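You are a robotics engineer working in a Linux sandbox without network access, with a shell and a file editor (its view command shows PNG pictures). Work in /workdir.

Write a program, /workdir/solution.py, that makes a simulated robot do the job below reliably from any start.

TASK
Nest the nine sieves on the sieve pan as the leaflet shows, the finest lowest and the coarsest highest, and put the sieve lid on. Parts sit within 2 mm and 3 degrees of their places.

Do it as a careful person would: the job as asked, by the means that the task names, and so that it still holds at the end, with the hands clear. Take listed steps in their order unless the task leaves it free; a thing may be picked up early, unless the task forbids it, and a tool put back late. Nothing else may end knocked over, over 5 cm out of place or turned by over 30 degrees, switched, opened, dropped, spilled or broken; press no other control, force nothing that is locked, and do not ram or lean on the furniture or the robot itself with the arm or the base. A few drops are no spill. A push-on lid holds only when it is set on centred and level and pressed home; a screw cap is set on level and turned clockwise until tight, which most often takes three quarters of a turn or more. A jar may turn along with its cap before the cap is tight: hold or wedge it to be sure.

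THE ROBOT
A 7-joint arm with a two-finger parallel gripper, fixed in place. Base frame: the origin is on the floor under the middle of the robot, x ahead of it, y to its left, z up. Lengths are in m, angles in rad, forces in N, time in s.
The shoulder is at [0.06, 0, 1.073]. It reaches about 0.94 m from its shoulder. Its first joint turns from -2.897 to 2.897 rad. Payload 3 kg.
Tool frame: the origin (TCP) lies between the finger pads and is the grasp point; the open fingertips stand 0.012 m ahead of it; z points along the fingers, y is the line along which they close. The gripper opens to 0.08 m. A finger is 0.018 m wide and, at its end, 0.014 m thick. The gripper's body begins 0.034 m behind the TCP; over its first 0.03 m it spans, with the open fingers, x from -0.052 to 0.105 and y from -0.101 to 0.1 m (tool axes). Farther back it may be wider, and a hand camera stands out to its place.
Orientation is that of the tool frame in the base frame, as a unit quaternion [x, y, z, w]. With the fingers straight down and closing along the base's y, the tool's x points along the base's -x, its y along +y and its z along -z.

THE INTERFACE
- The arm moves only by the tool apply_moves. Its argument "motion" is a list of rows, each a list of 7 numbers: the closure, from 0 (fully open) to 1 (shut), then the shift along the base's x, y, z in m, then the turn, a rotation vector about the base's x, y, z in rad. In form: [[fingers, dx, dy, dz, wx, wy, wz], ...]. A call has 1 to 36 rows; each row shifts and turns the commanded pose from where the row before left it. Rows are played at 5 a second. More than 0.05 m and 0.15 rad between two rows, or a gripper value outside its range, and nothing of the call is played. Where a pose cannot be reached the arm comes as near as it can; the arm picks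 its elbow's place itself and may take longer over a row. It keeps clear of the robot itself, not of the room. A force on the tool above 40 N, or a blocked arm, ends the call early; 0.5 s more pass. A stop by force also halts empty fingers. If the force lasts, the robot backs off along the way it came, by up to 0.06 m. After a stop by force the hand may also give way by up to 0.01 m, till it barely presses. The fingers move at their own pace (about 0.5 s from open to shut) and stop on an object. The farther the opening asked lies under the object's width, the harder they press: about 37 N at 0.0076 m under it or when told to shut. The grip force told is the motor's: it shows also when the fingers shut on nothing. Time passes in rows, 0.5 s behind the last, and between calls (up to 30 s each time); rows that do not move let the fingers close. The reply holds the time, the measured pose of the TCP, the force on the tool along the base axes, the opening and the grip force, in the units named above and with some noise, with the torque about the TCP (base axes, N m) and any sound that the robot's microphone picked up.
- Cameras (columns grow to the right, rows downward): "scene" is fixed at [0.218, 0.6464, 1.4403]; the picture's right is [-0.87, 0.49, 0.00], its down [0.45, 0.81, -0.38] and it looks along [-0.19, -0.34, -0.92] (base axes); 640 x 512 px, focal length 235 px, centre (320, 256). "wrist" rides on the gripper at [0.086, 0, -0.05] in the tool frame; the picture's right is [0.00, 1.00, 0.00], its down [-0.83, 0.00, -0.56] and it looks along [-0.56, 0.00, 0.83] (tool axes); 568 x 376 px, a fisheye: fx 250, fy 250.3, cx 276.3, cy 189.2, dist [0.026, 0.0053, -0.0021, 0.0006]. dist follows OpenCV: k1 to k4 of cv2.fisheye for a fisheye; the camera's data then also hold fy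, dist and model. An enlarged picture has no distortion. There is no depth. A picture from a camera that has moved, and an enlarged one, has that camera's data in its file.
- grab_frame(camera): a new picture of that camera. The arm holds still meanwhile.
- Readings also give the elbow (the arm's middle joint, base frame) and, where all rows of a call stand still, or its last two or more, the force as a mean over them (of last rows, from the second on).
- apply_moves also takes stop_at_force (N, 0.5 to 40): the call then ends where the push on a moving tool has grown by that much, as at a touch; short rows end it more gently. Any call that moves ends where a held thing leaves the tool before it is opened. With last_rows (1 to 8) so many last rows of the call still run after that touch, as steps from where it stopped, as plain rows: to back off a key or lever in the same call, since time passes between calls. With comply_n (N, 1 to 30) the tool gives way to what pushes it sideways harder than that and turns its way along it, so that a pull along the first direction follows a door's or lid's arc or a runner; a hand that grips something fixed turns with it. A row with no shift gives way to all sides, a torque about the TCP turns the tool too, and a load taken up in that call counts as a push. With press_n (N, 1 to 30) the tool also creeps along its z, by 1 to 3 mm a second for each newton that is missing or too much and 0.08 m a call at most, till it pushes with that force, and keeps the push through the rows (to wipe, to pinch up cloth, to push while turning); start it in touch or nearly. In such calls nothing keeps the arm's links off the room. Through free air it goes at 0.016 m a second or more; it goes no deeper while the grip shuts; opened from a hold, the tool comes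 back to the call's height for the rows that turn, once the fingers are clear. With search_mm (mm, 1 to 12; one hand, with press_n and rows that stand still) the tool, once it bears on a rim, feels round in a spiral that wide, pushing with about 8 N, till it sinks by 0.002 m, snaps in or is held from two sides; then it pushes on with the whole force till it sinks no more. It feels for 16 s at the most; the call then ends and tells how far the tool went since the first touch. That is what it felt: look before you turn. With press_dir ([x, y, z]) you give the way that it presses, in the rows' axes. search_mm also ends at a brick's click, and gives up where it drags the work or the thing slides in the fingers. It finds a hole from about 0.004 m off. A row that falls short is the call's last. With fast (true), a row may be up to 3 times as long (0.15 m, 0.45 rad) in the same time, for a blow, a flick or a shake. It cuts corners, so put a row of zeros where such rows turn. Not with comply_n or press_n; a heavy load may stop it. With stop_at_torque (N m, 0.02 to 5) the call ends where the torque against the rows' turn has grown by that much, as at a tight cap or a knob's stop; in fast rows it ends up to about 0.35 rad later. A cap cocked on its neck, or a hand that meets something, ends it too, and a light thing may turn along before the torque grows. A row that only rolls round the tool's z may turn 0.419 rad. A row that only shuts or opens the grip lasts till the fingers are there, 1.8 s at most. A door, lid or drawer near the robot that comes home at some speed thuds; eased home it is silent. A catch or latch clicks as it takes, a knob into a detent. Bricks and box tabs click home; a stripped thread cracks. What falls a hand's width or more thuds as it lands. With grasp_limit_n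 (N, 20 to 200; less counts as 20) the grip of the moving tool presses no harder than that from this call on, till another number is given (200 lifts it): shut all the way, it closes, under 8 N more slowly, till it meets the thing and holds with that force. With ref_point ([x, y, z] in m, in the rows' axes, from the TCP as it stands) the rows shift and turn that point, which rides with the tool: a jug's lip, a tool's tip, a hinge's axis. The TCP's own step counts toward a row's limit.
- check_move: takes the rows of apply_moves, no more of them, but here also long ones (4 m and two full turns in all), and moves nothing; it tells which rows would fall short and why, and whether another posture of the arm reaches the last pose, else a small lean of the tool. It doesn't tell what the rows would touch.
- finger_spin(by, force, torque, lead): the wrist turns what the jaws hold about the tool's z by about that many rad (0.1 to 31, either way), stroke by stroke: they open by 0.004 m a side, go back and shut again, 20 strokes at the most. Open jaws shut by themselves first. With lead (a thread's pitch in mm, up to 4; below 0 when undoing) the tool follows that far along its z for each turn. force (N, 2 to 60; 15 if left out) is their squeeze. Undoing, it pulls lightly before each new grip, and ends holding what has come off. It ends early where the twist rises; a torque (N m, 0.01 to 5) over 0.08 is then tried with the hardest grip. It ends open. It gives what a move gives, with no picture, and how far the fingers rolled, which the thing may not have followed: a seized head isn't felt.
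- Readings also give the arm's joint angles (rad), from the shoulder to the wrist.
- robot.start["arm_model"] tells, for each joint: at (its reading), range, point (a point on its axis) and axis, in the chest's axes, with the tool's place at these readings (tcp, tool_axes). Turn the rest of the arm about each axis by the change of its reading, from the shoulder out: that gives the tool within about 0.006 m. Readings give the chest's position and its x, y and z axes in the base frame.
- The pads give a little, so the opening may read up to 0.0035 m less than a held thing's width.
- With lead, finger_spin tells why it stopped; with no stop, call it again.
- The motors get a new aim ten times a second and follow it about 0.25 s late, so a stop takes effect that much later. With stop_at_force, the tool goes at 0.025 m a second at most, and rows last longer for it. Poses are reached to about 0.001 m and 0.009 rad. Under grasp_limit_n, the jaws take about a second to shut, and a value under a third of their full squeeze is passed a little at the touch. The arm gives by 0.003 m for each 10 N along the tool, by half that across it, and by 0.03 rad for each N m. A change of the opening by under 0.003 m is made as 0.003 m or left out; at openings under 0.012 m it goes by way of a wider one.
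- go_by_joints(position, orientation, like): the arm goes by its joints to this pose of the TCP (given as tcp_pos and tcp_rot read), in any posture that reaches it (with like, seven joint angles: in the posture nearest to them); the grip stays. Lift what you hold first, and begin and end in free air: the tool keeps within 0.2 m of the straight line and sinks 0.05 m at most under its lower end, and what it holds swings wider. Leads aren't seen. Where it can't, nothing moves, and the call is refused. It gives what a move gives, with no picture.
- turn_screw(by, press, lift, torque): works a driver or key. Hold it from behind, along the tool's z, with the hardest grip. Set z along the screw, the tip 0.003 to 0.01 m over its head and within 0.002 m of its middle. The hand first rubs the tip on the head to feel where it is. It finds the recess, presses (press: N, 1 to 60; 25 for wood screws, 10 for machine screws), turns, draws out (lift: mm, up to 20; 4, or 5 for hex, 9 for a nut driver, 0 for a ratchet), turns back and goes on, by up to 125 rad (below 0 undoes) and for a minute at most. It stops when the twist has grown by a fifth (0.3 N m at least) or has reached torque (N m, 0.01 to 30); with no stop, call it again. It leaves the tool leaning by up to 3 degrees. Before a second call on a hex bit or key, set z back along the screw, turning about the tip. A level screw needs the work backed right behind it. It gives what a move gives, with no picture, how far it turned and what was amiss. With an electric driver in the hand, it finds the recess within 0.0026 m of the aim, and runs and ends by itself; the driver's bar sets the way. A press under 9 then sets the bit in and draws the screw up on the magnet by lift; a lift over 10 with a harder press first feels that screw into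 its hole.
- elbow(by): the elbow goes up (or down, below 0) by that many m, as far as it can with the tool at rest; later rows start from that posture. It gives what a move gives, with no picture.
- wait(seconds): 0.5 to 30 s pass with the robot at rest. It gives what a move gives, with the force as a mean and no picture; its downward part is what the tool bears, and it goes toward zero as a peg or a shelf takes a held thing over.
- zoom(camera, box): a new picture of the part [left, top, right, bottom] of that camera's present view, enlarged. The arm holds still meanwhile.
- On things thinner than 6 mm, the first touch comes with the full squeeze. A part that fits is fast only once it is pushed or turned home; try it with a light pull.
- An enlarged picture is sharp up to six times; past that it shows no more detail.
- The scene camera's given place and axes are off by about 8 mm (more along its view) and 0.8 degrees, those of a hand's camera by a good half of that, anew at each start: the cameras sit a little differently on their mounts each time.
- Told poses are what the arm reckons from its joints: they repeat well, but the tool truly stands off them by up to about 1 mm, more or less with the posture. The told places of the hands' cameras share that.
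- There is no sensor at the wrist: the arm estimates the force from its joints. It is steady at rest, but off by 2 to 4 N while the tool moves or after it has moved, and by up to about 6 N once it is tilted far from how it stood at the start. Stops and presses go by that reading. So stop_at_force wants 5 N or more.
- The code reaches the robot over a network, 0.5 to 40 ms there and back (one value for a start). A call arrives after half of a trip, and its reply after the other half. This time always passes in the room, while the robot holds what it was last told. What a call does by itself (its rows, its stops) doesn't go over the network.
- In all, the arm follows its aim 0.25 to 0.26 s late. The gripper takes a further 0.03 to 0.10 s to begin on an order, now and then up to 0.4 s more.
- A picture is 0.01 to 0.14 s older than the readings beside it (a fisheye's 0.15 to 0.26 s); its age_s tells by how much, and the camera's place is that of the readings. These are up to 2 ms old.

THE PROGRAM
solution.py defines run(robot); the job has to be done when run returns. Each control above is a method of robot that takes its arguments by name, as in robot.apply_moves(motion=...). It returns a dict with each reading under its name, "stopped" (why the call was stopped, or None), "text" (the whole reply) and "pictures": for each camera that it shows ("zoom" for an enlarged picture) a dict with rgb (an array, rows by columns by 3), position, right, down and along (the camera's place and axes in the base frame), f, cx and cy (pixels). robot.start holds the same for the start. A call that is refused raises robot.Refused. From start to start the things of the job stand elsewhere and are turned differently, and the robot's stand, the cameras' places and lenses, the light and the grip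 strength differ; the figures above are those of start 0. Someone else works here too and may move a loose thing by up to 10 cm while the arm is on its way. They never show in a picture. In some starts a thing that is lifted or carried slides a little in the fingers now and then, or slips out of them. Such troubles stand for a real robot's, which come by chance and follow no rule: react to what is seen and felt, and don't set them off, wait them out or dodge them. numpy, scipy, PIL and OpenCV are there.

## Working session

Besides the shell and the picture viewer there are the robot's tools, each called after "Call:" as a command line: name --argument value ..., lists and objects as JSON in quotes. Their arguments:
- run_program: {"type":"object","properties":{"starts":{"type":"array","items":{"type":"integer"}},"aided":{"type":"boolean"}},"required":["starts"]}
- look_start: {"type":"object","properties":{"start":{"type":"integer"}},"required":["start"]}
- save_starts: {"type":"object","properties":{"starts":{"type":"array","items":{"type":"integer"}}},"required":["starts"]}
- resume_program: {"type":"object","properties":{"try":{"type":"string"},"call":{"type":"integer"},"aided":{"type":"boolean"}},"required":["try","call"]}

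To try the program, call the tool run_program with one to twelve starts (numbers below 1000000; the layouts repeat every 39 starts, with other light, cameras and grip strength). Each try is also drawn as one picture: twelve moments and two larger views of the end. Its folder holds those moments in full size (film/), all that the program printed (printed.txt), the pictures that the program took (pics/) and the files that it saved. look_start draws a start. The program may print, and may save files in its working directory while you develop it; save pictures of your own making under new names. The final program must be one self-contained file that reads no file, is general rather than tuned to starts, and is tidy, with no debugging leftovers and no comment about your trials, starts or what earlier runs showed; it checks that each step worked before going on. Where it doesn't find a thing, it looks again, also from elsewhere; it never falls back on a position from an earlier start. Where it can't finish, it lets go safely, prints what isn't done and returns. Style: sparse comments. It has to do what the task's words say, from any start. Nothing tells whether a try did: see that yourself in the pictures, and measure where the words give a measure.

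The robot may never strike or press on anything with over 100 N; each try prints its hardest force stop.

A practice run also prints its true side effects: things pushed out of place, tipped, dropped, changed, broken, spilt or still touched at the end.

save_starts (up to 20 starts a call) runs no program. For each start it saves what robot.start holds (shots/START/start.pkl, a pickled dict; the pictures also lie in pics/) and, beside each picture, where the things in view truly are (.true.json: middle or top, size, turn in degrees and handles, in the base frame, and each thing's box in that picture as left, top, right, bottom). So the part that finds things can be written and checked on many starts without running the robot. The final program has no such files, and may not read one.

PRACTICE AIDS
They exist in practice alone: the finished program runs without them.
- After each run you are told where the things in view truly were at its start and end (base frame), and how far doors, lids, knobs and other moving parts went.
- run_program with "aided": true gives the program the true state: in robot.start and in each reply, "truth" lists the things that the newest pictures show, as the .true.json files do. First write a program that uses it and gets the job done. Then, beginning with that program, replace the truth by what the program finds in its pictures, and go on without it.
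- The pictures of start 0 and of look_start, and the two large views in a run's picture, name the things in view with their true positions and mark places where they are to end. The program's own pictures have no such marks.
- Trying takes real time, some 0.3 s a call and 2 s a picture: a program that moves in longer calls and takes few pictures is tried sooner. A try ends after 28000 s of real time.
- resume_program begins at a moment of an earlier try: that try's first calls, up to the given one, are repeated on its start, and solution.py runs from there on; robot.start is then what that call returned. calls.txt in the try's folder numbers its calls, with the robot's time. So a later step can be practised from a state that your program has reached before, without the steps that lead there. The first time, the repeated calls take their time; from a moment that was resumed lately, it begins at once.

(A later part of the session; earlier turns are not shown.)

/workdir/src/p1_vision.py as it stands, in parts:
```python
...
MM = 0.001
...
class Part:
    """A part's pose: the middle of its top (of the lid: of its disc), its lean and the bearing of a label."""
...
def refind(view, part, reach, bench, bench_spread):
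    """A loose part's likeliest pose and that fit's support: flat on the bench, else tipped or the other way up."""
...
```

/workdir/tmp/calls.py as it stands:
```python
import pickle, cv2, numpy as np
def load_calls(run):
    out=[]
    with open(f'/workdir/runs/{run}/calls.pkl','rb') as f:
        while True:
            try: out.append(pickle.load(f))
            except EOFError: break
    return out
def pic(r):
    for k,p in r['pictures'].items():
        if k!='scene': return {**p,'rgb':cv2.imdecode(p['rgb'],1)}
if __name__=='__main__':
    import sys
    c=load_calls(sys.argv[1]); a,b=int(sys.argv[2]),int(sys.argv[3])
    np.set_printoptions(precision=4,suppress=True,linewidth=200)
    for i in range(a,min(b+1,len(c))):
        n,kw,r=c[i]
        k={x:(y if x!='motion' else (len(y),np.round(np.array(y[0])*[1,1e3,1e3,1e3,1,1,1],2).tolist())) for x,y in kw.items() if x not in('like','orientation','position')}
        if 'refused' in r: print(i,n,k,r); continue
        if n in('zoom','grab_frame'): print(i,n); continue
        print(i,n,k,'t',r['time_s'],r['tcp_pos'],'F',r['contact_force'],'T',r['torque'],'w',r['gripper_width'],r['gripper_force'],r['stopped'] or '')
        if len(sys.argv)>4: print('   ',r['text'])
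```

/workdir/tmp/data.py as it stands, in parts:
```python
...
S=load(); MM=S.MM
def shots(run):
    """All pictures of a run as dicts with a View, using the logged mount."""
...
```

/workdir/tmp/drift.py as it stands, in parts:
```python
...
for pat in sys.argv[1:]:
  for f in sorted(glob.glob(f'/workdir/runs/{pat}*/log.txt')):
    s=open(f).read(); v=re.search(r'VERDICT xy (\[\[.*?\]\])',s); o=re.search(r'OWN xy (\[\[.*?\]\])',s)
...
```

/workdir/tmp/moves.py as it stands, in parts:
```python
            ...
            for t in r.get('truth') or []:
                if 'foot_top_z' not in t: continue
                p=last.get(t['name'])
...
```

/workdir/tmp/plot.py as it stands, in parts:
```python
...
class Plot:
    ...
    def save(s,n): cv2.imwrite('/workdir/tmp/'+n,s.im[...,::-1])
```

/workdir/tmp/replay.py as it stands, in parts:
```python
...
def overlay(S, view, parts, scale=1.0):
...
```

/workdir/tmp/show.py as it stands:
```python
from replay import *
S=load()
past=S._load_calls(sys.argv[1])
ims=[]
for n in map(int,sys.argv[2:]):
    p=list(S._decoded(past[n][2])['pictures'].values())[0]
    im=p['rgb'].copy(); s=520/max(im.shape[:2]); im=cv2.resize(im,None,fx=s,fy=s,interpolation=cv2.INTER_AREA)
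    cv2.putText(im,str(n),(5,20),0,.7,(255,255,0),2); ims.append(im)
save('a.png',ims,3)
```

Call:
run_program --starts '[26,28,29,30,22,34]' --aided true

```text
start 26: the program crashed; ended at 244 s after 305 calls; force stops 0; side effects: nest teal on the floor; picture: runs/022_start26/film.png
truly, at the start (base frame, m): sieve pan middle [0.452, 0.471, 0.755], turned -24.0 degrees; black sieve middle [0.588, 0.229, 0.756], turned 119.0 degrees; pink sieve middle [0.265, 0.721, 0.756], turned 162.0 degrees; purple sieve middle [0.649, 0.373, 0.756], turned 153.0 degrees; blue sieve middle [0.264, 0.366, 0.756], turned -75.0 degrees; teal sieve middle [0.386, 0.246, 0.756], turned 27.0 degrees; green sieve middle [0.39, 0.612, 0.756], turned -15.0 degrees; yellow sieve middle [0.486, 0.348, 0.756], turned -40.0 degrees; orange sieve middle [0.152, 0.596, 0.756], turned 118.0 degrees; red sieve middle [0.282, 0.528, 0.756], turned -39.0 degrees; sieve lid middle [0.473, 0.152, 0.754], turned -163.0 degrees
truly, at the end (base frame, m): sieve pan middle [0.452, 0.471, 0.755], turned -24.0 degrees; black sieve middle [0.452, 0.471, 0.779], turned 156.0 degrees; pink sieve middle [0.452, 0.471, 0.805], turned 156.0 degrees; purple sieve middle [0.452, 0.47, 0.831], turned 156.0 degrees; blue sieve middle [0.452, 0.47, 0.857], turned -24.0 degrees; green sieve middle [0.39, 0.612, 0.756], turned -15.0 degrees; yellow sieve middle [0.486, 0.348, 0.756], turned -40.0 degrees; orange sieve middle [0.152, 0.596, 0.756], turned 118.0 degrees; red sieve middle [0.282, 0.528, 0.756], turned -39.0 degrees; sieve lid middle [0.473, 0.152, 0.754], turned -163.0 degrees
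Traceback (most recent call last):
  File "solution.py", line 1574, in run
    Job(robot).do()
    ~~~~~~~~~~~~~^^
  File "solution.py", line 1552, in do
    self.survey(SPREADS[max(setbacks.count(len(room.stack)) - 1, 0) % len(SPREADS)])
    ~~~~~~~~~~~^^^^^^^^^^^^^^^^^^^^^^^^^^^^^^^^^^^^^^^^^^^^^^^^^^^^^^^^^^^^^^^^^^^^^
  File "solution.py", line 1046, in survey
    self.find_fallen(name, rims, [views[0] for views in triples])
    ~~~~~~~~~~~~~~~~^^^^^^^^^^^^^^^^^^^^^^^^^^^^^^^^^^^^^^^^^^^^^
  File "solution.py", line 1080, in find_fallen
    part = find_odd_rim([rim for rim in rims if gap_to_columns(rim[1], others) > 0], name, room.bench)
  File "solution.py", line 658, in find_odd_rim
    part, support = refind(view, Part(name, at_height(view, point, bench + HEIGHT["sieve"])), 10 * MM, bench, 1 * MM)
                    ~~~~~~^^^^^^^^^^^^^^^^^^^^^^^^^^^^^^^^^^^^^^^^^^^^^^^^^^^^^^^^^^^^^^^^^^^^^^^^^^^^^^^^^^^^^^^^^^^
  File "solution.py", line 397, in refind
    support = locate(view, trial, reach, 0.35)
  File "solution.py", line 379, in locate
    trial = trials[np.argmax([align(view, trial, spread, 0.7 * spread) for trial in trials])]
                              ~~~~~^^^^^^^^^^^^^^^^^^^^^^^^^^^^^^^^^^^
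  File "solution.py", line 338, in align
    outline = Outline(view, part, covers, 48)
  File "solution.py", line 259, in __init__
    points, _ = self.model(part.top, part.lean)
                ~~~~~~~~~~^^^^^^^^^^^^^^^^^^^^^
  File "solution.py", line 265, in model
    angle, radius, depth, offset = self.rows[:, :4].T[:, :, None]
                                   ~~~~~~~~~^^^^^^^
IndexError: too many indices for array: array is 1-dimensional, but 2 were indexed

start 28: the program ran to its end; ended at 989 s after 1155 calls; force stops 0; side effects: none; picture: runs/022_start28/film.png
truly, at the start (base frame, m): sieve pan middle [0.639, 0.1, 0.755], turned 123.0 degrees; black sieve middle [0.61, -0.194, 0.756], turned -38.0 degrees; pink sieve middle [0.409, 0.159, 0.756], turned 80.0 degrees; purple sieve middle [0.628, -0.045, 0.756], turned 91.0 degrees; blue sieve middle [0.563, 0.365, 0.756], turned 78.0 degrees; teal sieve middle [0.396, -0.015, 0.756], turned 18.0 degrees; green sieve middle [0.629, 0.231, 0.756], turned -76.0 degrees; yellow sieve middle [0.512, 0.002, 0.756], turned -97.0 degrees; orange sieve middle [0.423, 0.298, 0.756], turned 62.0 degrees; red sieve middle [0.518, 0.161, 0.756], turned -89.0 degrees; sieve lid middle [0.436, -0.26, 0.754], turned 40.0 degrees; sieve leaflet middle [0.868, 0.017, 0.873], turned -76.0 degrees
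truly, at the end (base frame, m): sieve pan middle [0.639, 0.1, 0.755], turned 123.0 degrees; black sieve middle [0.64, 0.101, 0.779], turned 123.0 degrees; pink sieve middle [0.64, 0.101, 0.805], turned 124.0 degrees; purple sieve middle [0.64, 0.1, 0.831], turned 124.0 degrees; blue sieve middle [0.64, 0.1, 0.857], turned 124.0 degrees; teal sieve middle [0.64, 0.101, 0.883], turned 123.0 degrees; green sieve middle [0.64, 0.101, 0.909], turned -56.0 degrees; yellow sieve middle [0.64, 0.1, 0.935], turned -57.0 degrees; orange sieve middle [0.64, 0.101, 0.961], turned -57.0 degrees; red sieve middle [0.64, 0.101, 0.987], turned 123.0 degrees; sieve lid middle [0.64, 0.101, 1.011], turned 68.0 degrees; sieve leaflet middle [0.868, 0.017, 0.873], turned -76.0 degrees

start 29: the program crashed; ended at 535 s after 608 calls; force stops 0; side effects: nest yellow on the floor; nest teal was dropped, not set down; nest yellow was dropped, not set down; picture: runs/022_start29/film.png
truly, at the start (base frame, m): sieve pan middle [0.36, 0.479, 0.755], turned 153.0 degrees; black sieve middle [0.531, 0.306, 0.756], turned 121.0 degrees; pink sieve middle [0.164, 0.538, 0.756], turned -61.0 degrees; purple sieve middle [0.548, 0.477, 0.756], turned -135.0 degrees; blue sieve middle [0.208, 0.762, 0.756], turned -76.0 degrees; teal sieve middle [0.277, 0.335, 0.756], turned -51.0 degrees; green sieve middle [0.375, 0.701, 0.756], turned 126.0 degrees; yellow sieve middle [0.44, 0.397, 0.756], turned -58.0 degrees; orange sieve middle [0.041, 0.627, 0.756], turned -128.0 degrees; red sieve middle [0.291, 0.586, 0.756], turned -23.0 degrees; sieve lid middle [0.393, 0.28, 0.754], turned 57.0 degrees
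truly, at the end (base frame, m): sieve pan middle [0.361, 0.481, 0.755], turned 153.0 degrees; black sieve middle [0.361, 0.481, 0.779], turned -26.0 degrees; pink sieve middle [0.361, 0.481, 0.805], turned -26.0 degrees; purple sieve middle [0.361, 0.482, 0.831], turned 153.0 degrees; blue sieve middle [0.361, 0.481, 0.857], turned -27.0 degrees; teal sieve middle [0.361, 0.481, 0.883], turned 153.0 degrees; green sieve middle [0.362, 0.481, 0.909], turned 153.0 degrees; yellow sieve middle [-0.144, 0.508, 0.016], turned 18.0 degrees; orange sieve middle [0.041, 0.627, 0.756], turned -128.0 degrees; red sieve middle [0.201, 0.429, 0.756], turned -23.0 degrees; sieve lid middle [0.393, 0.28, 0.754], turned 57.0 degrees
Traceback (most recent call last):
  File "solution.py", line 1574, in run
    Job(robot).do()
    ~~~~~~~~~~~~~^^
  File "solution.py", line 1552, in do
    self.survey(SPREADS[max(setbacks.count(len(room.stack)) - 1, 0) % len(SPREADS)])
    ~~~~~~~~~~~^^^^^^^^^^^^^^^^^^^^^^^^^^^^^^^^^^^^^^^^^^^^^^^^^^^^^^^^^^^^^^^^^^^^^
  File "solution.py", line 1046, in survey
    self.find_fallen(name, rims, [views[0] for views in triples])
    ~~~~~~~~~~~~~~~~^^^^^^^^^^^^^^^^^^^^^^^^^^^^^^^^^^^^^^^^^^^^^
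  File "solution.py", line 1080, in find_fallen
    part = find_odd_rim([rim for rim in rims if gap_to_columns(rim[1], others) > 0], name, room.bench)
  File "solution.py", line 658, in find_odd_rim
    part, support = refind(view, Part(name, at_height(view, point, bench + HEIGHT["sieve"])), 10 * MM, bench, 1 * MM)
                    ~~~~~~^^^^^^^^^^^^^^^^^^^^^^^^^^^^^^^^^^^^^^^^^^^^^^^^^^^^^^^^^^^^^^^^^^^^^^^^^^^^^^^^^^^^^^^^^^^
  File "solution.py", line 397, in refind
    support = locate(view, trial, reach, 0.35)
  File "solution.py", line 379, in locate
    trial = trials[np.argmax([align(view, trial, spread, 0.7 * spread) for trial in trials])]
                              ~~~~~^^^^^^^^^^^^^^^^^^^^^^^^^^^^^^^^^^^
  File "solution.py", line 338, in align
    outline = Outline(view, part, covers, 48)
  File "solution.py", line 259, in __init__
    points, _ = self.model(part.top, part.lean)
                ~~~~~~~~~~^^^^^^^^^^^^^^^^^^^^^
  File "solution.py", line 265, in model
    angle, radius, depth, offset = self.rows[:, :4].T[:, :, None]
                                   ~~~~~~~~~^^^^^^^
IndexError: too many indices for array: array is 1-dimensional, but 2 were indexed

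start 30: the program crashed; ended at 516 s after 654 calls; force stops 0; side effects: nest yellow on the floor; picture: runs/022_start30/film.png
truly, at the start (base frame, m): sieve pan middle [0.491, 0.562, 0.755], turned 10.0 degrees; black sieve middle [0.573, 0.326, 0.756], turned -139.0 degrees; pink sieve middle [0.213, 0.581, 0.756], turned -93.0 degrees; purple sieve middle [0.624, 0.441, 0.756], turned -17.0 degrees; blue sieve middle [0.232, 0.813, 0.756], turned 158.0 degrees; teal sieve middle [0.348, 0.288, 0.756], turned -67.0 degrees; green sieve middle [0.371, 0.64, 0.756], turned 86.0 degrees; yellow sieve middle [0.399, 0.457, 0.756], turned -151.0 degrees; orange sieve middle [0.071, 0.702, 0.756], turned -95.0 degrees; red sieve middle [0.248, 0.415, 0.756], turned -129.0 degrees; sieve lid middle [0.543, 0.146, 0.754], turned -57.0 degrees
truly, at the end (base frame, m): sieve pan middle [0.491, 0.562, 0.755], turned 10.0 degrees; black sieve middle [0.491, 0.562, 0.779], turned 10.0 degrees; pink sieve middle [0.491, 0.562, 0.805], turned -170.0 degrees; purple sieve middle [0.491, 0.563, 0.831], turned 10.0 degrees; blue sieve middle [0.491, 0.563, 0.857], turned -170.0 degrees; teal sieve middle [0.491, 0.563, 0.883], turned -170.0 degrees; green sieve middle [0.491, 0.563, 0.909], turned 10.0 degrees; yellow sieve middle [0.158, 0.207, 0.04], turned 41.0 degrees; orange sieve middle [0.071, 0.702, 0.756], turned -95.0 degrees; red sieve middle [0.248, 0.415, 0.756], turned -129.0 degrees; sieve lid middle [0.543, 0.146, 0.754], turned -57.0 degrees
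Traceback (most recent call last):
  File "solution.py", line 1574, in run
    Job(robot).do()
    ~~~~~~~~~~~~~^^
  File "solution.py", line 1552, in do
    self.survey(SPREADS[max(setbacks.count(len(room.stack)) - 1, 0) % len(SPREADS)])
    ~~~~~~~~~~~^^^^^^^^^^^^^^^^^^^^^^^^^^^^^^^^^^^^^^^^^^^^^^^^^^^^^^^^^^^^^^^^^^^^^
  File "solution.py", line 1046, in survey
    self.find_fallen(name, rims, [views[0] for views in triples])
    ~~~~~~~~~~~~~~~~^^^^^^^^^^^^^^^^^^^^^^^^^^^^^^^^^^^^^^^^^^^^^
  File "solution.py", line 1080, in find_fallen
    part = find_odd_rim([rim for rim in rims if gap_to_columns(rim[1], others) > 0], name, room.bench)
  File "solution.py", line 658, in find_odd_rim
    part, support = refind(view, Part(name, at_height(view, point, bench + HEIGHT["sieve"])), 10 * MM, bench, 1 * MM)
                    ~~~~~~^^^^^^^^^^^^^^^^^^^^^^^^^^^^^^^^^^^^^^^^^^^^^^^^^^^^^^^^^^^^^^^^^^^^^^^^^^^^^^^^^^^^^^^^^^^
  File "solution.py", line 397, in refind
    support = locate(view, trial, reach, 0.35)
  File "solution.py", line 379, in locate
    trial = trials[np.argmax([align(view, trial, spread, 0.7 * spread) for trial in trials])]
                              ~~~~~^^^^^^^^^^^^^^^^^^^^^^^^^^^^^^^^^^^
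  File "solution.py", line 338, in align
    outline = Outline(view, part, covers, 48)
  File "solution.py", line 259, in __init__
    points, _ = self.model(part.top, part.lean)
                ~~~~~~~~~~^^^^^^^^^^^^^^^^^^^^^
  File "solution.py", line 265, in model
    angle, radius, depth, offset = self.rows[:, :4].T[:, :, None]
                                   ~~~~~~~~~^^^^^^^
IndexError: too many indices for array: array is 1-dimensional, but 2 were indexed

start 22: the program crashed; ended at 82 s after 103 calls; force stops 0; side effects: none; picture: runs/022_start22/film.png
truly, at the start (base frame, m): sieve pan middle [0.727, 0.165, 0.755], turned -122.0 degrees; black sieve middle [0.753, -0.226, 0.756], turned 178.0 degrees; pink sieve middle [0.594, 0.274, 0.756], turned 60.0 degrees; purple sieve middle [0.84, 0.017, 0.756], turned -126.0 degrees; blue sieve middle [0.85, 0.386, 0.756], turned 81.0 degrees; teal sieve middle [0.584, 0.062, 0.756], turned -169.0 degrees; green sieve middle [0.729, 0.29, 0.756], turned -80.0 degrees; yellow sieve middle [0.708, 0.018, 0.756], turned -103.0 degrees; orange sieve middle [0.67, 0.452, 0.756], turned -13.0 degrees; red sieve middle [0.847, 0.179, 0.756], turned 4.0 degrees; sieve lid middle [0.608, -0.115, 0.754], turned 31.0 degrees
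truly, at the end (base frame, m): sieve pan middle [0.727, 0.165, 0.755], turned -122.0 degrees; black sieve middle [0.753, -0.226, 0.756], turned 178.0 degrees; pink sieve middle [0.594, 0.274, 0.756], turned 60.0 degrees; purple sieve middle [0.84, 0.017, 0.756], turned -126.0 degrees; blue sieve middle [0.85, 0.386, 0.756], turned 81.0 degrees; green sieve middle [0.729, 0.29, 0.756], turned -80.0 degrees; yellow sieve middle [0.708, 0.018, 0.756], turned -103.0 degrees; orange sieve middle [0.67, 0.452, 0.756], turned -13.0 degrees; red sieve middle [0.847, 0.179, 0.756], turned 4.0 degrees; sieve leaflet middle [1.066, 0.15, 0.873], turned -103.0 degrees; height gauge middle [0.945, 0.7, 1.057], turned 90.0 degrees
Traceback (most recent call last):
  File "solution.py", line 1574, in run
    Job(robot).do()
    ~~~~~~~~~~~~~^^
  File "solution.py", line 1559, in do
    self.add(ORDER[len(room.stack)])
    ~~~~~~~~^^^^^^^^^^^^^^^^^^^^^^^^
  File "solution.py", line 1506, in add
    self.make_room()
    ~~~~~~~~~~~~~~^^
  File "solution.py", line 1271, in make_room
    self.shift(part, 0.1)
    ~~~~~~~~~~^^^^^^^^^^^
  File "solution.py", line 1261, in shift
    if self.pick(part, grasps[i]):
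       ~~~~~~~~~^^^^^^^^^^^^^^^^^
  File "solution.py", line 1280, in pick
    self.measure(part)
    ~~~~~~~~~~~~^^^^^^
  File "solution.py", line 1113, in measure
    found, support = refind(view, part, reach, self.room.bench, 0.5 * MM if self.calibrated else 3 * MM)
                     ~~~~~~^^^^^^^^^^^^^^^^^^^^^^^^^^^^^^^^^^^^^^^^^^^^^^^^^^^^^^^^^^^^^^^^^^^^^^^^^^^^^
  File "solution.py", line 397, in refind
    support = locate(view, trial, reach, 0.35)
  File "solution.py", line 379, in locate
    trial = trials[np.argmax([align(view, trial, spread, 0.7 * spread) for trial in trials])]
                              ~~~~~^^^^^^^^^^^^^^^^^^^^^^^^^^^^^^^^^^^
  File "solution.py", line 338, in align
    outline = Outline(view, part, covers, 48)
  File "solution.py", line 259, in __init__
    points, _ = self.model(part.top, part.lean)
                ~~~~~~~~~~^^^^^^^^^^^^^^^^^^^^^
  File "solution.py", line 265, in model
    angle, radius, depth, offset = self.rows[:, :4].T[:, :, None]
                                   ~~~~~~~~~^^^^^^^
IndexError: too many indices for array: array is 1-dimensional, but 2 were indexed

start 34: the program ran to its end; ended at 758 s after 811 calls; force stops 0; side effects: none; picture: runs/022_start34/film.png
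truly, at the start (base frame, m): sieve pan middle [0.645, 0.069, 0.755], turned -102.0 degrees; black sieve middle [0.796, -0.317, 0.756], turned 142.0 degrees; pink sieve middle [0.575, 0.216, 0.756], turned -89.0 degrees; purple sieve middle [0.796, -0.115, 0.756], turned -25.0 degrees; blue sieve middle [0.876, 0.326, 0.756], turned 103.0 degrees; teal sieve middle [0.589, -0.08, 0.756], turned -41.0 degrees; green sieve middle [0.838, 0.177, 0.756], turned -90.0 degrees; yellow sieve middle [0.794, 0.017, 0.756], turned -171.0 degrees; orange sieve middle [0.599, 0.355, 0.756], turned 4.0 degrees; red sieve middle [0.681, 0.201, 0.756], turned -108.0 degrees; sieve lid middle [0.655, -0.297, 0.754], turned 87.0 degrees
truly, at the end (base frame, m): sieve pan middle [0.646, 0.069, 0.755], turned -102.0 degrees; black sieve middle [0.647, 0.069, 0.779], turned 77.0 degrees; pink sieve middle [0.647, 0.07, 0.805], turned -102.0 degrees; purple sieve middle [0.647, 0.069, 0.831], turned 78.0 degrees; blue sieve middle [0.647, 0.069, 0.857], turned -102.0 degrees; teal sieve middle [0.647, 0.069, 0.883], turned -102.0 degrees; green sieve middle [0.647, 0.07, 0.909], turned -102.0 degrees; yellow sieve middle [0.647, 0.07, 0.935], turned -102.0 degrees; orange sieve middle [0.647, 0.07, 0.961], turned -102.0 degrees; red sieve middle [0.648, 0.07, 0.987], turned -102.0 degrees; sieve lid middle [0.647, 0.07, 1.011], turned 117.0 degrees
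truly, parts that move: height gauge probe slides from 0 (shut) to 75 (open) mm: 0 at the start, 0 to 0 on the way, 0 at the end
```

```bash
cd /workdir && for d in runs/022*; do echo "== $d"; grep -E "DROPPED|TROUBLE|fallen|band|push over|lay on|gap there|upturned|VERDICT|find stack|shift" $d/log.txt | grep -v "odd rim" | sed "s/'name': //; s/'size': \[[^]]*\], //; s/'foot_top_z'//" | cut -c1-200; done
```

```text
== runs/022_start22
  shift blue gap 11 [180.   57.3 -32. ]
== runs/022_start26
DROPPED teal [0.35 0.29 0.9 ] {'teal sieve', 'centre': [0.291, 0.129, 0.041], 'yaw': 129.0, 'tilt': 90, : [-0.016, 0.097]} call 224
TROUBLE dropped on purpose call 224 at [0.32 0.26 0.91]
  find stack sup 0.93 [ 0.62  0.14 -0.14]
  find stack sup 1.00 [-0.1   0.3  -0.56]
  find stack sup 0.94 [-0.3   0.3  -0.73]
== runs/022_start28
TROUBLE the pan is not where it was call 113 at [0.71 0.14 0.97]
DROPPED teal [ 0.48 -0.12  0.87] {'teal sieve', 'centre': [0.443, -0.287, 0.764], 'yaw': -173.0, 'tilt': 169, : [0.739, 0.789]} call 345
TROUBLE dropped on purpose call 345 at [ 0.44 -0.1   0.88]
  find stack sup 0.92 [ 0.05 -0.89 -0.58]
  find stack sup 0.98 [ 0.05  0.7  -0.83]
  find stack sup 0.99 [ 0.43  0.51 -0.55]
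  fallen teal upturned [ 442.61 -287.79  764.93] [ 0.05 -0.18  0.98] None
  lay on side: gap 25
  measure teal upturned sup 0.95 moved [0.03 0.51 0.58] lean [10.77  2.12] label False 
  gap there 13 [ 0.5  -0.18  0.78] 130.0
  push over: gap 25 landing 103 0.0 
  find stack sup 0.91 [-0.32 -1.05 -0.47]
  find stack sup 0.97 [-0.04  0.54 -1.  ]
  find stack sup 0.99 [ 0.62  0.37 -0.67]
TROUBLE the yellow sieve does not lie in the fingers as it should call 613 at [0.5  0.04 0.82]
TROUBLE the free spot is taken call 619 at [0.46 0.   0.8 ]
  find stack sup 0.92 [ 0.05 -0.29 -0.36]
  find stack sup 0.99 [-0.    0.65 -0.25]
  find stack sup 1.00 [ 0.62  0.45 -0.53]
DROPPED yellow [ 0.52 -0.14  0.84] {'yellow sieve', 'centre': [0.526, -0.12, 0.808], 'yaw': -130.0, 'tilt': 71, : [0.757, 0.86]} call 724
TROUBLE dropped on purpose call 724 at [ 0.54 -0.11  0.84]
  find stack sup 0.94 [-0.04 -1.45 -0.99]
  find stack sup 0.98 [-0.73  0.84 -0.05]
  find stack sup 1.00 [ 0.66  0.47 -0.6 ]
DROPPED red [ 0.52 -0.14  0.88] {'red sieve', 'centre': [0.528, -0.123, 0.848], 'yaw': -136.0, 'tilt': 71, : [0.794, 0.902]} call 877
TROUBLE dropped on purpose call 877 at [ 0.55 -0.11  0.88]
  find stack sup 0.93 [ 0.28 -0.63 -0.61]
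  find stack sup 0.97 [-0.07  0.85 -0.59]
  find stack sup 1.00 [ 0.57  0.47 -0.98]
  measure red upturned sup 0.91 moved [-0.11  2.56  0.54] lean [ 0.29 -0.54] label False 
  measure red upturned sup 0.92 moved [-0.13  0.06 -0.21] lean [0. 0.] label False 
  measure red upturned sup 0.91 moved [ 0.32  0.28 -0.57] lean [ 0. -0.] label False 
  measure red upturned sup 0.83 moved [-0.24 -0.38  0.61] lean [ 0. -0.] label False 
  shift red gap 25 [ 0.  57.3  0. ]
  measure red upturned sup 0.83 moved [ 0.09  0.41 -0.15] lean [ 0. -0.] label False 
  measure red upturned sup 0.86 moved [-0.03  0.41 -0.61] lean [ 0. -0.] label False 
  lay on side: gap 18
  measure red upturned sup 0.87 moved [-0.45  0.12 -0.23] lean [ 0. -0.] label False 
  gap there 11 [0.56 0.34 0.78] 200.0
  push over: gap 16 landing 222 0.0 
  find stack sup 0.92 [-0.44 -1.22 -0.84]
  find stack sup 0.98 [ 0.07  0.73 -0.77]
  find stack sup 1.00 [ 0.37  0.56 -0.79]
VERDICT xy [[1, 1], [1, 1], [1, 0], [1, 0], [1, 1], [1, 1], [1, 0], [1, 1], [1, 1], [1, 1]] dz [0, 0, 0, 0, 0, 0, 0, 0, 0, 0] tilt [0, 0, 0, 0, 0, 0, 0, 0, 0, 0, 0] yaw [0, 1, 1, 1, 0, 1, 0, 0, 0]
== runs/022_start29
  shift yellow gap 25 [  0.  -57.3   0. ]
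  shift red gap 25 [  0.  -57.3   0. ]
DROPPED teal [0.26 0.71 0.9 ] {'teal sieve', 'centre': [0.312, 0.622, 0.756], 'yaw': 93.0, 'tilt': 0, : [0.74, 0.773]} call 306
TROUBLE dropped on purpose call 306 at [0.24 0.67 0.9 ]
  find stack sup 0.94 [ 0.91 -0.1  -0.2 ]
  find stack sup 0.99 [-0.22  0.15 -0.83]
  find stack sup 0.90 [-0.35  0.44 -0.33]
  measure green upturned sup 0.19 moved [-22.16 -20.91  23.39] lean [-8.69  9.86] label False 
TROUBLE the green sieve is not where it was call 416 at [0.34 0.71 0.82]
  find stack sup 0.93 [0.59 0.03 0.73]
  find stack sup 0.99 [-0.1   0.22 -0.53]
  find stack sup 0.95 [-0.21  0.24 -0.3 ]
DROPPED yellow [0.12 0.53 0.91] {'yellow sieve', 'centre': [-0.144, 0.508, 0.016], 'yaw': 18.0, 'tilt': 0, : [0.0, 0.033]} call 538
TROUBLE dropped on purpose call 538 at [0.1  0.56 0.92]
  find stack sup 0.94 [ 0.69 -0.05  0.  ]
  find stack sup 0.99 [-0.77  0.24 -0.05]
  find stack sup 1.00 [-0.13  0.38 -0.56]
== runs/022_start30
  shift blue gap 22 [150.   57.3   0. ]
  measure black upturned sup 0.29 moved [13.22  1.35  6.96] lean [ 0.65 13.08] label False 
TROUBLE the black sieve is not where it was call 126 at [0.55 0.29 0.82]
DROPPED teal [0.42 0.31 0.89] {'teal sieve', 'centre': [0.309, 0.337, 0.756], 'yaw': -89.0, 'tilt': 0, : [0.74, 0.773]} call 350
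TROUBLE dropped on purpose call 350 at [0.41 0.35 0.89]
  find stack sup 0.84 [ 0.78  0.71 -0.56]
  find stack sup 0.96 [-0.71 -0.12 -0.75]
  find stack sup 1.00 [-0.72  0.17 -0.12]
DROPPED yellow [0.38 0.33 0.9 ] {'yellow sieve', 'centre': [0.159, 0.206, 0.04], 'yaw': 45.0, 'tilt': 61, : [-0.005, 0.086]} call 503
TROUBLE dropped on purpose call 503 at [0.35 0.35 0.91]
  find stack sup 0.87 [ 0.96 -0.06 -0.92]
  find stack sup 0.95 [-1.14 -0.22 -0.26]
  find stack sup 1.00 [-0.15  0.3   0.13]
  band yellow score 0.11 [804.22 161.42 772.03] [ 0.1  -0.87  0.48]
  fallen yellow sieve [803.9  164.25 770.47] [ 0.1  -0.87  0.48] {'yellow sieve', 'centre': [0.159, 0.206, 0.04], 'yaw': 43.0, 'tilt': 61, : [-0.006, 0.086]}
  push over: gap -5 landing 14 0.0 | true -6-86 tilt 61 err [646.5 -56.1]
TROUBLE there is no room to right the yellow sieve call 576 at [0.45 0.32 1.2 ]
  find stack sup 0.85 [ 1.14 -0.1  -0.57]
  find stack sup 0.94 [-0.4   0.14 -0.61]
  find stack sup 0.99 [-1.03 -0.14  0.33]
== runs/022_start34
  shift blue gap 11 [160.   57.3 -32. ]
  shift yellow gap 23 [  0.  -57.3   0. ]
  shift red gap 25 [  0.  -57.3   0. ]
  shift black gap 8 [250.  -57.3  10. ]
TROUBLE go_by_joints was refused: it found no way there; nothing moved call 328 at [ 0.55 -0.07  0.88]
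  find stack sup 0.95 [-0.17  0.23 -0.41]
  find stack sup 0.78 [ 0.12  0.27 -0.66]
  find stack sup 0.94 [-0.19  0.11 -0.7 ]
DROPPED yellow [ 0.61 -0.12  0.9 ] {'yellow sieve', 'centre': [0.627, -0.057, 0.756], 'yaw': -157.0, 'tilt': 0, : [0.74, 0.773]} call 502
TROUBLE dropped on purpose call 502 at [ 0.65 -0.11  0.91]
  find stack sup 0.96 [-0.29 -0.06 -0.48]
  find stack sup 0.85 [-0.54  0.01 -0.24]
  find stack sup 0.92 [ 0.29 -0.06 -0.38]
DROPPED red [0.59 0.3  0.89] {'red sieve', 'centre': [0.527, 0.228, 0.756], 'yaw': -16.0, 'tilt': 0, : [0.74, 0.773]} call 656
TROUBLE dropped on purpose call 656 at [0.55 0.31 0.9 ]
  find stack sup 0.98 [ 0.03 -0.28 -0.12]
  find stack sup 0.96 [-0.29  0.1  -0.47]
  find stack sup 0.93 [ 0.04  0.24 -0.73]
VERDICT xy [[1, 0], [1, 1], [1, 0], [1, 0], [1, 0], [1, 1], [1, 1], [1, 1], [2, 1], [1, 1]] dz [0, 0, 0, 0, 0, 0, 0, 0, 0, 0] tilt [0, 0, 0, 0, 0, 0, 0, 0, 0, 0, 0] yaw [-1, 0, 0, 0, 0, 0, 0, 0, 0]
```

```bash
cd /workdir && for d in runs/022*; do echo "== $d"; grep -E "SIGHT" $d/log.txt | cut -c1-200; done
```

```text
== runs/022_start22
== runs/022_start26
  SIGHT sup 0.90 rows 40 chain [-0.08 -0.2 ] raw [-0.2  -0.25] drift [-0.09 -0.31] lean [-0.77 -1.35] TRUE [ 0. -1.]
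== runs/022_start28
  SIGHT sup 0.82 rows 45 chain [ 0.73 -0.5 ] raw [ 0.66 -0.55] drift [ 0.61 -0.65] lean [-1.28  0.69] TRUE [ 1. -1.]
  SIGHT sup 0.89 rows 45 chain [ 0.49 -0.21] raw [0.65 0.13] drift [0.6  0.01] lean [-1.19  0.4 ] TRUE [1. 0.]
  SIGHT sup 0.78 rows 40 chain [0.53 0.27] raw [0.66 0.19] drift [0.57 0.05] lean [-1.11  0.69] TRUE [1. 0.]
  SIGHT sup 1.00 rows 23 chain [ 0.23 -0.28] raw [ 0.21 -0.14] drift [ 0.15 -0.3 ] lean [-1.03  0.4 ] TRUE [ 1. -1.]
  SIGHT sup 0.85 rows 41 chain [-0.05  0.1 ] raw [-0.03  0.08] drift [-0.1 -0.1] lean [-0.98  0.41] TRUE [0. 0.]
  SIGHT sup 0.81 rows 41 chain [0.02 0.22] raw [0.14 0.71] drift [0.06 0.49] lean [-1.03  0.41] TRUE [1. 0.]
  SIGHT sup 0.51 rows 37 chain [0.05 0.58] raw [-2.21 -1.11] drift [-2.31 -1.35] lean [-1.03  0.41] TRUE [0. 0.]
== runs/022_start29
  SIGHT sup 0.89 rows 45 chain [0.16 0.17] raw [0.08 0.22] drift [0.1  0.16] lean [-0.72 -0.32] TRUE [0. 0.]
  SIGHT sup 0.86 rows 42 chain [0.07 0.16] raw [0.16 0.11] drift [0.21 0.05] lean [-0.61 -0.47] TRUE [0. 0.]
  SIGHT sup 1.00 rows 24 chain [0.48 0.22] raw [0.43 0.4 ] drift [0.51 0.3 ] lean [-0.72 -0.55] TRUE [1. 0.]
== runs/022_start30
  SIGHT sup 0.84 rows 43 chain [0.16 0.82] raw [0.24 0.72] drift [0.16 0.64] lean [-1.03  1.11] TRUE [0. 1.]
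  SIGHT sup 0.86 rows 43 chain [0.13 0.62] raw [0.17 0.76] drift [0.06 0.68] lean [-0.83  1.09] TRUE [0. 1.]
  SIGHT sup 0.77 rows 44 chain [0.25 0.72] raw [0.28 0.51] drift [0.15 0.38] lean [-0.98  1.  ] TRUE [0. 1.]
== runs/022_start34
  SIGHT sup 0.94 rows 33 chain [-0.34 -0.06] raw [-0.17  0.02] drift [-0.14  0.13] lean [ 1.5  -0.41] TRUE [0. 0.]
  SIGHT sup 0.85 rows 43 chain [ 0.31 -0.23] raw [ 0.53 -0.38] drift [ 0.63 -0.28] lean [ 0.98 -0.98] TRUE [0. 0.]
  SIGHT sup 0.65 rows 33 chain [0.55 0.1 ] raw [-0.09 -0.23] drift [-0.05 -0.11] lean [ 0.88 -0.34] TRUE [0. 1.]
  SIGHT sup 0.86 rows 37 chain [-0.04  0.02] raw [-0.07  0.16] drift [0.02 0.28] lean [ 0.78 -0.54] TRUE [0. 1.]
  SIGHT sup 0.90 rows 39 chain [-0.23  0.53] raw [0.12 0.53] drift [0.14 0.64] lean [ 0.63 -0.12] TRUE [0. 1.]
  SIGHT sup 0.68 rows 37 chain [0.64 0.31] raw [0.65 0.01] drift [0.58 0.17] lean [0.78 0.31] TRUE [0. 1.]
  SIGHT sup 0.41 rows 37 chain [-0.   0.3] raw [-1.61 -1.16] drift [-1.68 -0.97] lean [0.78 0.31] TRUE [0. 1.]
```

```bash
cd /workdir && grep -B7 -A8 "does not lie" runs/022_start28/log.txt | cut -c1-190; grep -B4 "pan is not where" runs/022_start28/log.txt | cut -c1-190; cd tmp; python calls.py 022_start28 603 620 | cut -c1-230; python show.py 022_start28 606 610 613 618
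```

```text
  INSPECT sup 1.00 offset [-0.08  0.26 -0.24] drift [0.53 0.27] lean [-0.06  0.09] turn 0.3 q 0.20 | true 893-926 tilt 0 err [-0.   0.2] lab -0.5
  SIGHT sup 0.78 rows 40 chain [0.53 0.27] raw [0.66 0.19] drift [0.57 0.05] lean [-1.11  0.69] TRUE [1. 0.]
STEP yellow t 534.9 call 600
  plan yellow options 39 gap 25 20.0 1.0
  measure yellow sieve sup 0.99 moved [ 0.09 -0.44  0.3 ] lean [0. 0.] label 173.2 q 0.39 | true 740-773 tilt 0 err [-0.4  0. ] lab 0.2
  grip 0.0026 38.0 miss [-0.17  0.12  0.4 ]
  held sup 0.46 in tool [  5.02 -36.98  -2.88] lean [2.76 3.35] label change -2.6 q 0.49 | true 779-812 tilt 0 err [-5.5  0.5] lab -1.4
TROUBLE the yellow sieve does not lie in the fingers as it should call 613 at [0.5  0.04 0.82]
STEP yellow t 549.9 call 614
  held sup 0.99 in tool [ -0.24 -38.62   5.17] lean [ 0.29 -0.11] label change -1.0 q 0.52 | true 779-813 tilt 0 err [-0.2  0.1] lab 0.2
TROUBLE the free spot is taken call 619 at [0.46 0.   0.8 ]
STEP yellow t 556.3 call 620
  held sup 0.99 in tool [ -0.22 -38.62   5.29] lean [ 0.29 -0.28] label change -0.0 q 0.52 | true 790-823 tilt 0 err [-0.2 -0.1] lab 0.2
  put down [0.19 0.33 0.1 ] [0.3, -0.1, 0.9]
  measure yellow sieve sup 1.00 moved [-0.13 -0.05  0.42] lean [-0.  0.] label 172.2 q 0.36 | true 740-773 tilt 0 err [-0.1  0. ] lab 0.2
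STEP yellow t 568.0 call 631
  measure pan pan sup 0.88 moved [0.19 0.01 0.04] lean [-0.  0.] label False | true 740-770 tilt 0 err [-0.1  0.2]
  measure pan pan sup 0.72 moved [ 0.41 -0.43 -0.25] lean [0. 0.] label False | true 740-770 tilt 0 err [ 0.3 -0.2]
  measure pan pan sup 0.74 moved [0.74 0.18 0.95] lean [-0.  0.] label 33.4 q 0.34 | true 740-770 tilt 0 err [ 1.1 -0. ] lab 0.4
  measure pan pan sup 0.44 moved [0.42 1.12 0.01] lean [-0.  0.] label False | true 740-770 tilt 0 err [1.5 1.1]
TROUBLE the pan is not where it was call 113 at [0.71 0.14 0.97]
603 wait {'seconds': 0.5} t 539.0 [0.4984, 0.0392, 0.8185] F [0.2, -0.2, -0.8] T [-0.03, 0.13, 0.05] w 0.0797 0.0 
604 zoom
605 apply_moves {'motion': (1, [0.7, -0.23, -0.32, -12.5, -0.0, -0.0, -0.0])} t 540.3 [0.4979, 0.0388, 0.8058] F [-0.6, -2.7, 0.9] T [0.26, -0.08, 0.05] w 0.0237 0.1 
606 apply_moves {'motion': (10, [0.7, 0.03, 0.01, -3.73, 0.0, 0.0, -0.0]), 'stop_at_force': 8} t 542.8 [0.4982, 0.039, 0.7691] F [1.2, -0.6, -1.1] T [0.06, 0.1, 0.09] w 0.0237 0.0 
607 wait {'seconds': 0.5} t 543.8 [0.498, 0.039, 0.7689] F [1.2, -0.6, -1.1] T [0.07, 0.15, 0.11] w 0.0237 0.0 
608 zoom
609 apply_moves {'motion': (2, [1.0, 0.0, 0.0, 0.0, 0.0, 0.0, 0.0])} t 544.9 [0.498, 0.039, 0.7689] F [1.4, -0.4, -1.1] T [0.03, 0.14, 0.11] w 0.0026 38.0 
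610 apply_moves {'motion': (3, [1.0, 0.0, 0.0, 3.33, 0.0, 0.0, 0.0])} t 546.0 [0.4979, 0.0388, 0.7791] F [1.7, -1.3, -1.8] T [0.01, 0.1, -0.01] w 0.0024 38.4 
611 apply_moves {'motion': (2, [1.0, 0.13, 0.04, 19.7, -0.0, -0.0, -0.0])} t 546.9 [0.4974, 0.0389, 0.818] F [0.3, 0.6, -1.0] T [-0.02, 0.13, 0.05] w 0.0024 38.6 
612 wait {'seconds': 0.5} t 547.9 [0.4978, 0.039, 0.818] F [0.3, 0.3, -1.0] T [-0.02, 0.12, 0.05] w 0.0024 38.1 
613 zoom
614 apply_moves {'motion': (3, [1.0, 0.0, 0.0, 16.67, 0.0, 0.0, 0.0])} t 549.9 [0.4975, 0.039, 0.8686] F [0.3, -0.4, -2.8] T [-0.07, 0.16, 0.05] w 0.0024 37.7 
615 go_by_joints {} t 551.3 [0.4626, 0.0012, 0.8183] F [0.1, 1.9, 0.1] T [-0.23, 0.19, 0.17] w 0.0024 38.2 
616 wait {'seconds': 0.5} t 552.3 [0.4626, 0.0014, 0.8187] F [0.3, 1.9, 0.6] T [-0.22, 0.2, 0.15] w 0.0024 38.2 
617 zoom
618 apply_moves {'motion': (1, [1.0, -0.0, -0.34, 0.09, -0.0, 0.0, 0.0])} t 553.1 [0.4627, 0.0017, 0.8185] F [-0.4, 2.8, 0.2] T [-0.34, 0.11, 0.19] w 0.0024 38.2 
619 apply_moves {'motion': (9, [1.0, -0.01, -0.07, -3.75, 0.0, -0.0, -0.0]), 'stop_at_force': 6} t 555.2 [0.4625, 0.001, 0.7964] F [0.3, -1.9, -2.7] T [0.1, 0.0, 0.07] w 0.0024 37.9 stopped in row 8: the force on the tool changed 
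620 apply_moves {'motion': (3, [1.0, 0.0, 0.0, 16.67, 0.0, 0.0, 0.0])} t 556.3 [0.4621, 0.0011, 0.8459] F [-0.5, 1.2, -0.9] T [-0.02, 0.0, -0.05] w 0.0024 37.7 Traceback (most recent call last):
  File "/workdir/tmp/show.py", line 6, in <module>
    p=list(S._decoded(past[n][2])['pictures'].values())[0]
      ~~~~~~~~~~~~~~~~~~~~~~~~~~~~~~~~~~~~~~~~~~~~~~~~~^^^
IndexError: list index out of range
```

```bash
cd /workdir/tmp && cat > stops.py <<'E'
import glob,sys,collections
from calls import *
np.set_printoptions(precision=1,suppress=True,linewidth=200)
N=collections.Counter()
for pat in sys.argv[1:]:
  for d in sorted(glob.glob(f'/workdir/runs/{pat}*')):
    try: c=load_calls(d.split('/')[-1])
    except Exception: continue
    prev=None
    for i,(n,kw,r) in enumerate(c):
        if 'tcp_pos' not in r: continue
        if 'stop_at_force' in kw:
            m=np.array(kw['motion'])[:,1:4].sum(0); done=np.subtract(r['tcp_pos'],prev['tcp_pos'])
            key=(kw['stop_at_force'],int(np.linalg.norm(m)>0.028)); N[key+(bool(r['stopped']),)]+=1
            if r['stopped'] and key[1]: print(d[-11:],i,key,'left %.1f of %.1f'%(np.linalg.norm(m-done)*1e3,np.linalg.norm(m)*1e3),prev['contact_force'],r['contact_force'])
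        elif r.get('stopped'): print(d[-11:],i,n,r['stopped'][:70])
        prev=r
print(sorted(N.items()))
E
python stops.py 017 018 019 022
```

```text
017_start15 122 apply_moves stopped in row 2: the held thing left the tool; the commanded pose is 
/018_start7 355 go_by_joints the held thing left the tool; the commanded pose is now the measured o
019_start22 210 apply_moves stopped in row 3: the held thing left the tool; the commanded pose is 
022_start28 619 (6, 1) left 11.6 of 33.7 [-0.4, 2.8, 0.2] [0.3, -1.9, -2.7]
[((5, 0, True), 39), ((6, 0, True), 22), ((6, 1, False), 39), ((6, 1, True), 1), ((8, 1, False), 257), ((9, 0, False), 100), ((9, 0, True), 77), ((14.0, 0, True), 16), ((16.0, 0, True), 20), ((26.0, 0, False), 9), ((26.0, 0, True), 3), ((27.0, 0, False), 9), ((32.0, 0, False), 2)]
```

```bash
cd /workdir/tmp && cat > t27.py <<'E'
from data import *
G=shots('022_start28'); ims=[]
for g in G:
    if g['kind']=='zoom' and 100<g['n']<=113:
        v=g['view'](); p=S.Part('pan',[.639,.1,.77]); f,s=S.refind(v,p,7*MM,.74,.5*MM); print(g['n'],s,f.top,v.place)
        ims.append(overlay(S,v,[(f,())],1.1))
save('a.png',ims,3)
E
python t27.py
```

```text
103 0.875 [0.64 0.1  0.77] [ 0.66 -0.02  0.89]
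106 0.7222222222222222 [0.64 0.1  0.77] [0.62 0.22 0.89]
109 0.7361111111111112 [0.64 0.1  0.77] [0.76 0.1  0.89]
113 0.9166666666666666 [0.64 0.1  0.77] [0.78 0.19 1.02]
```

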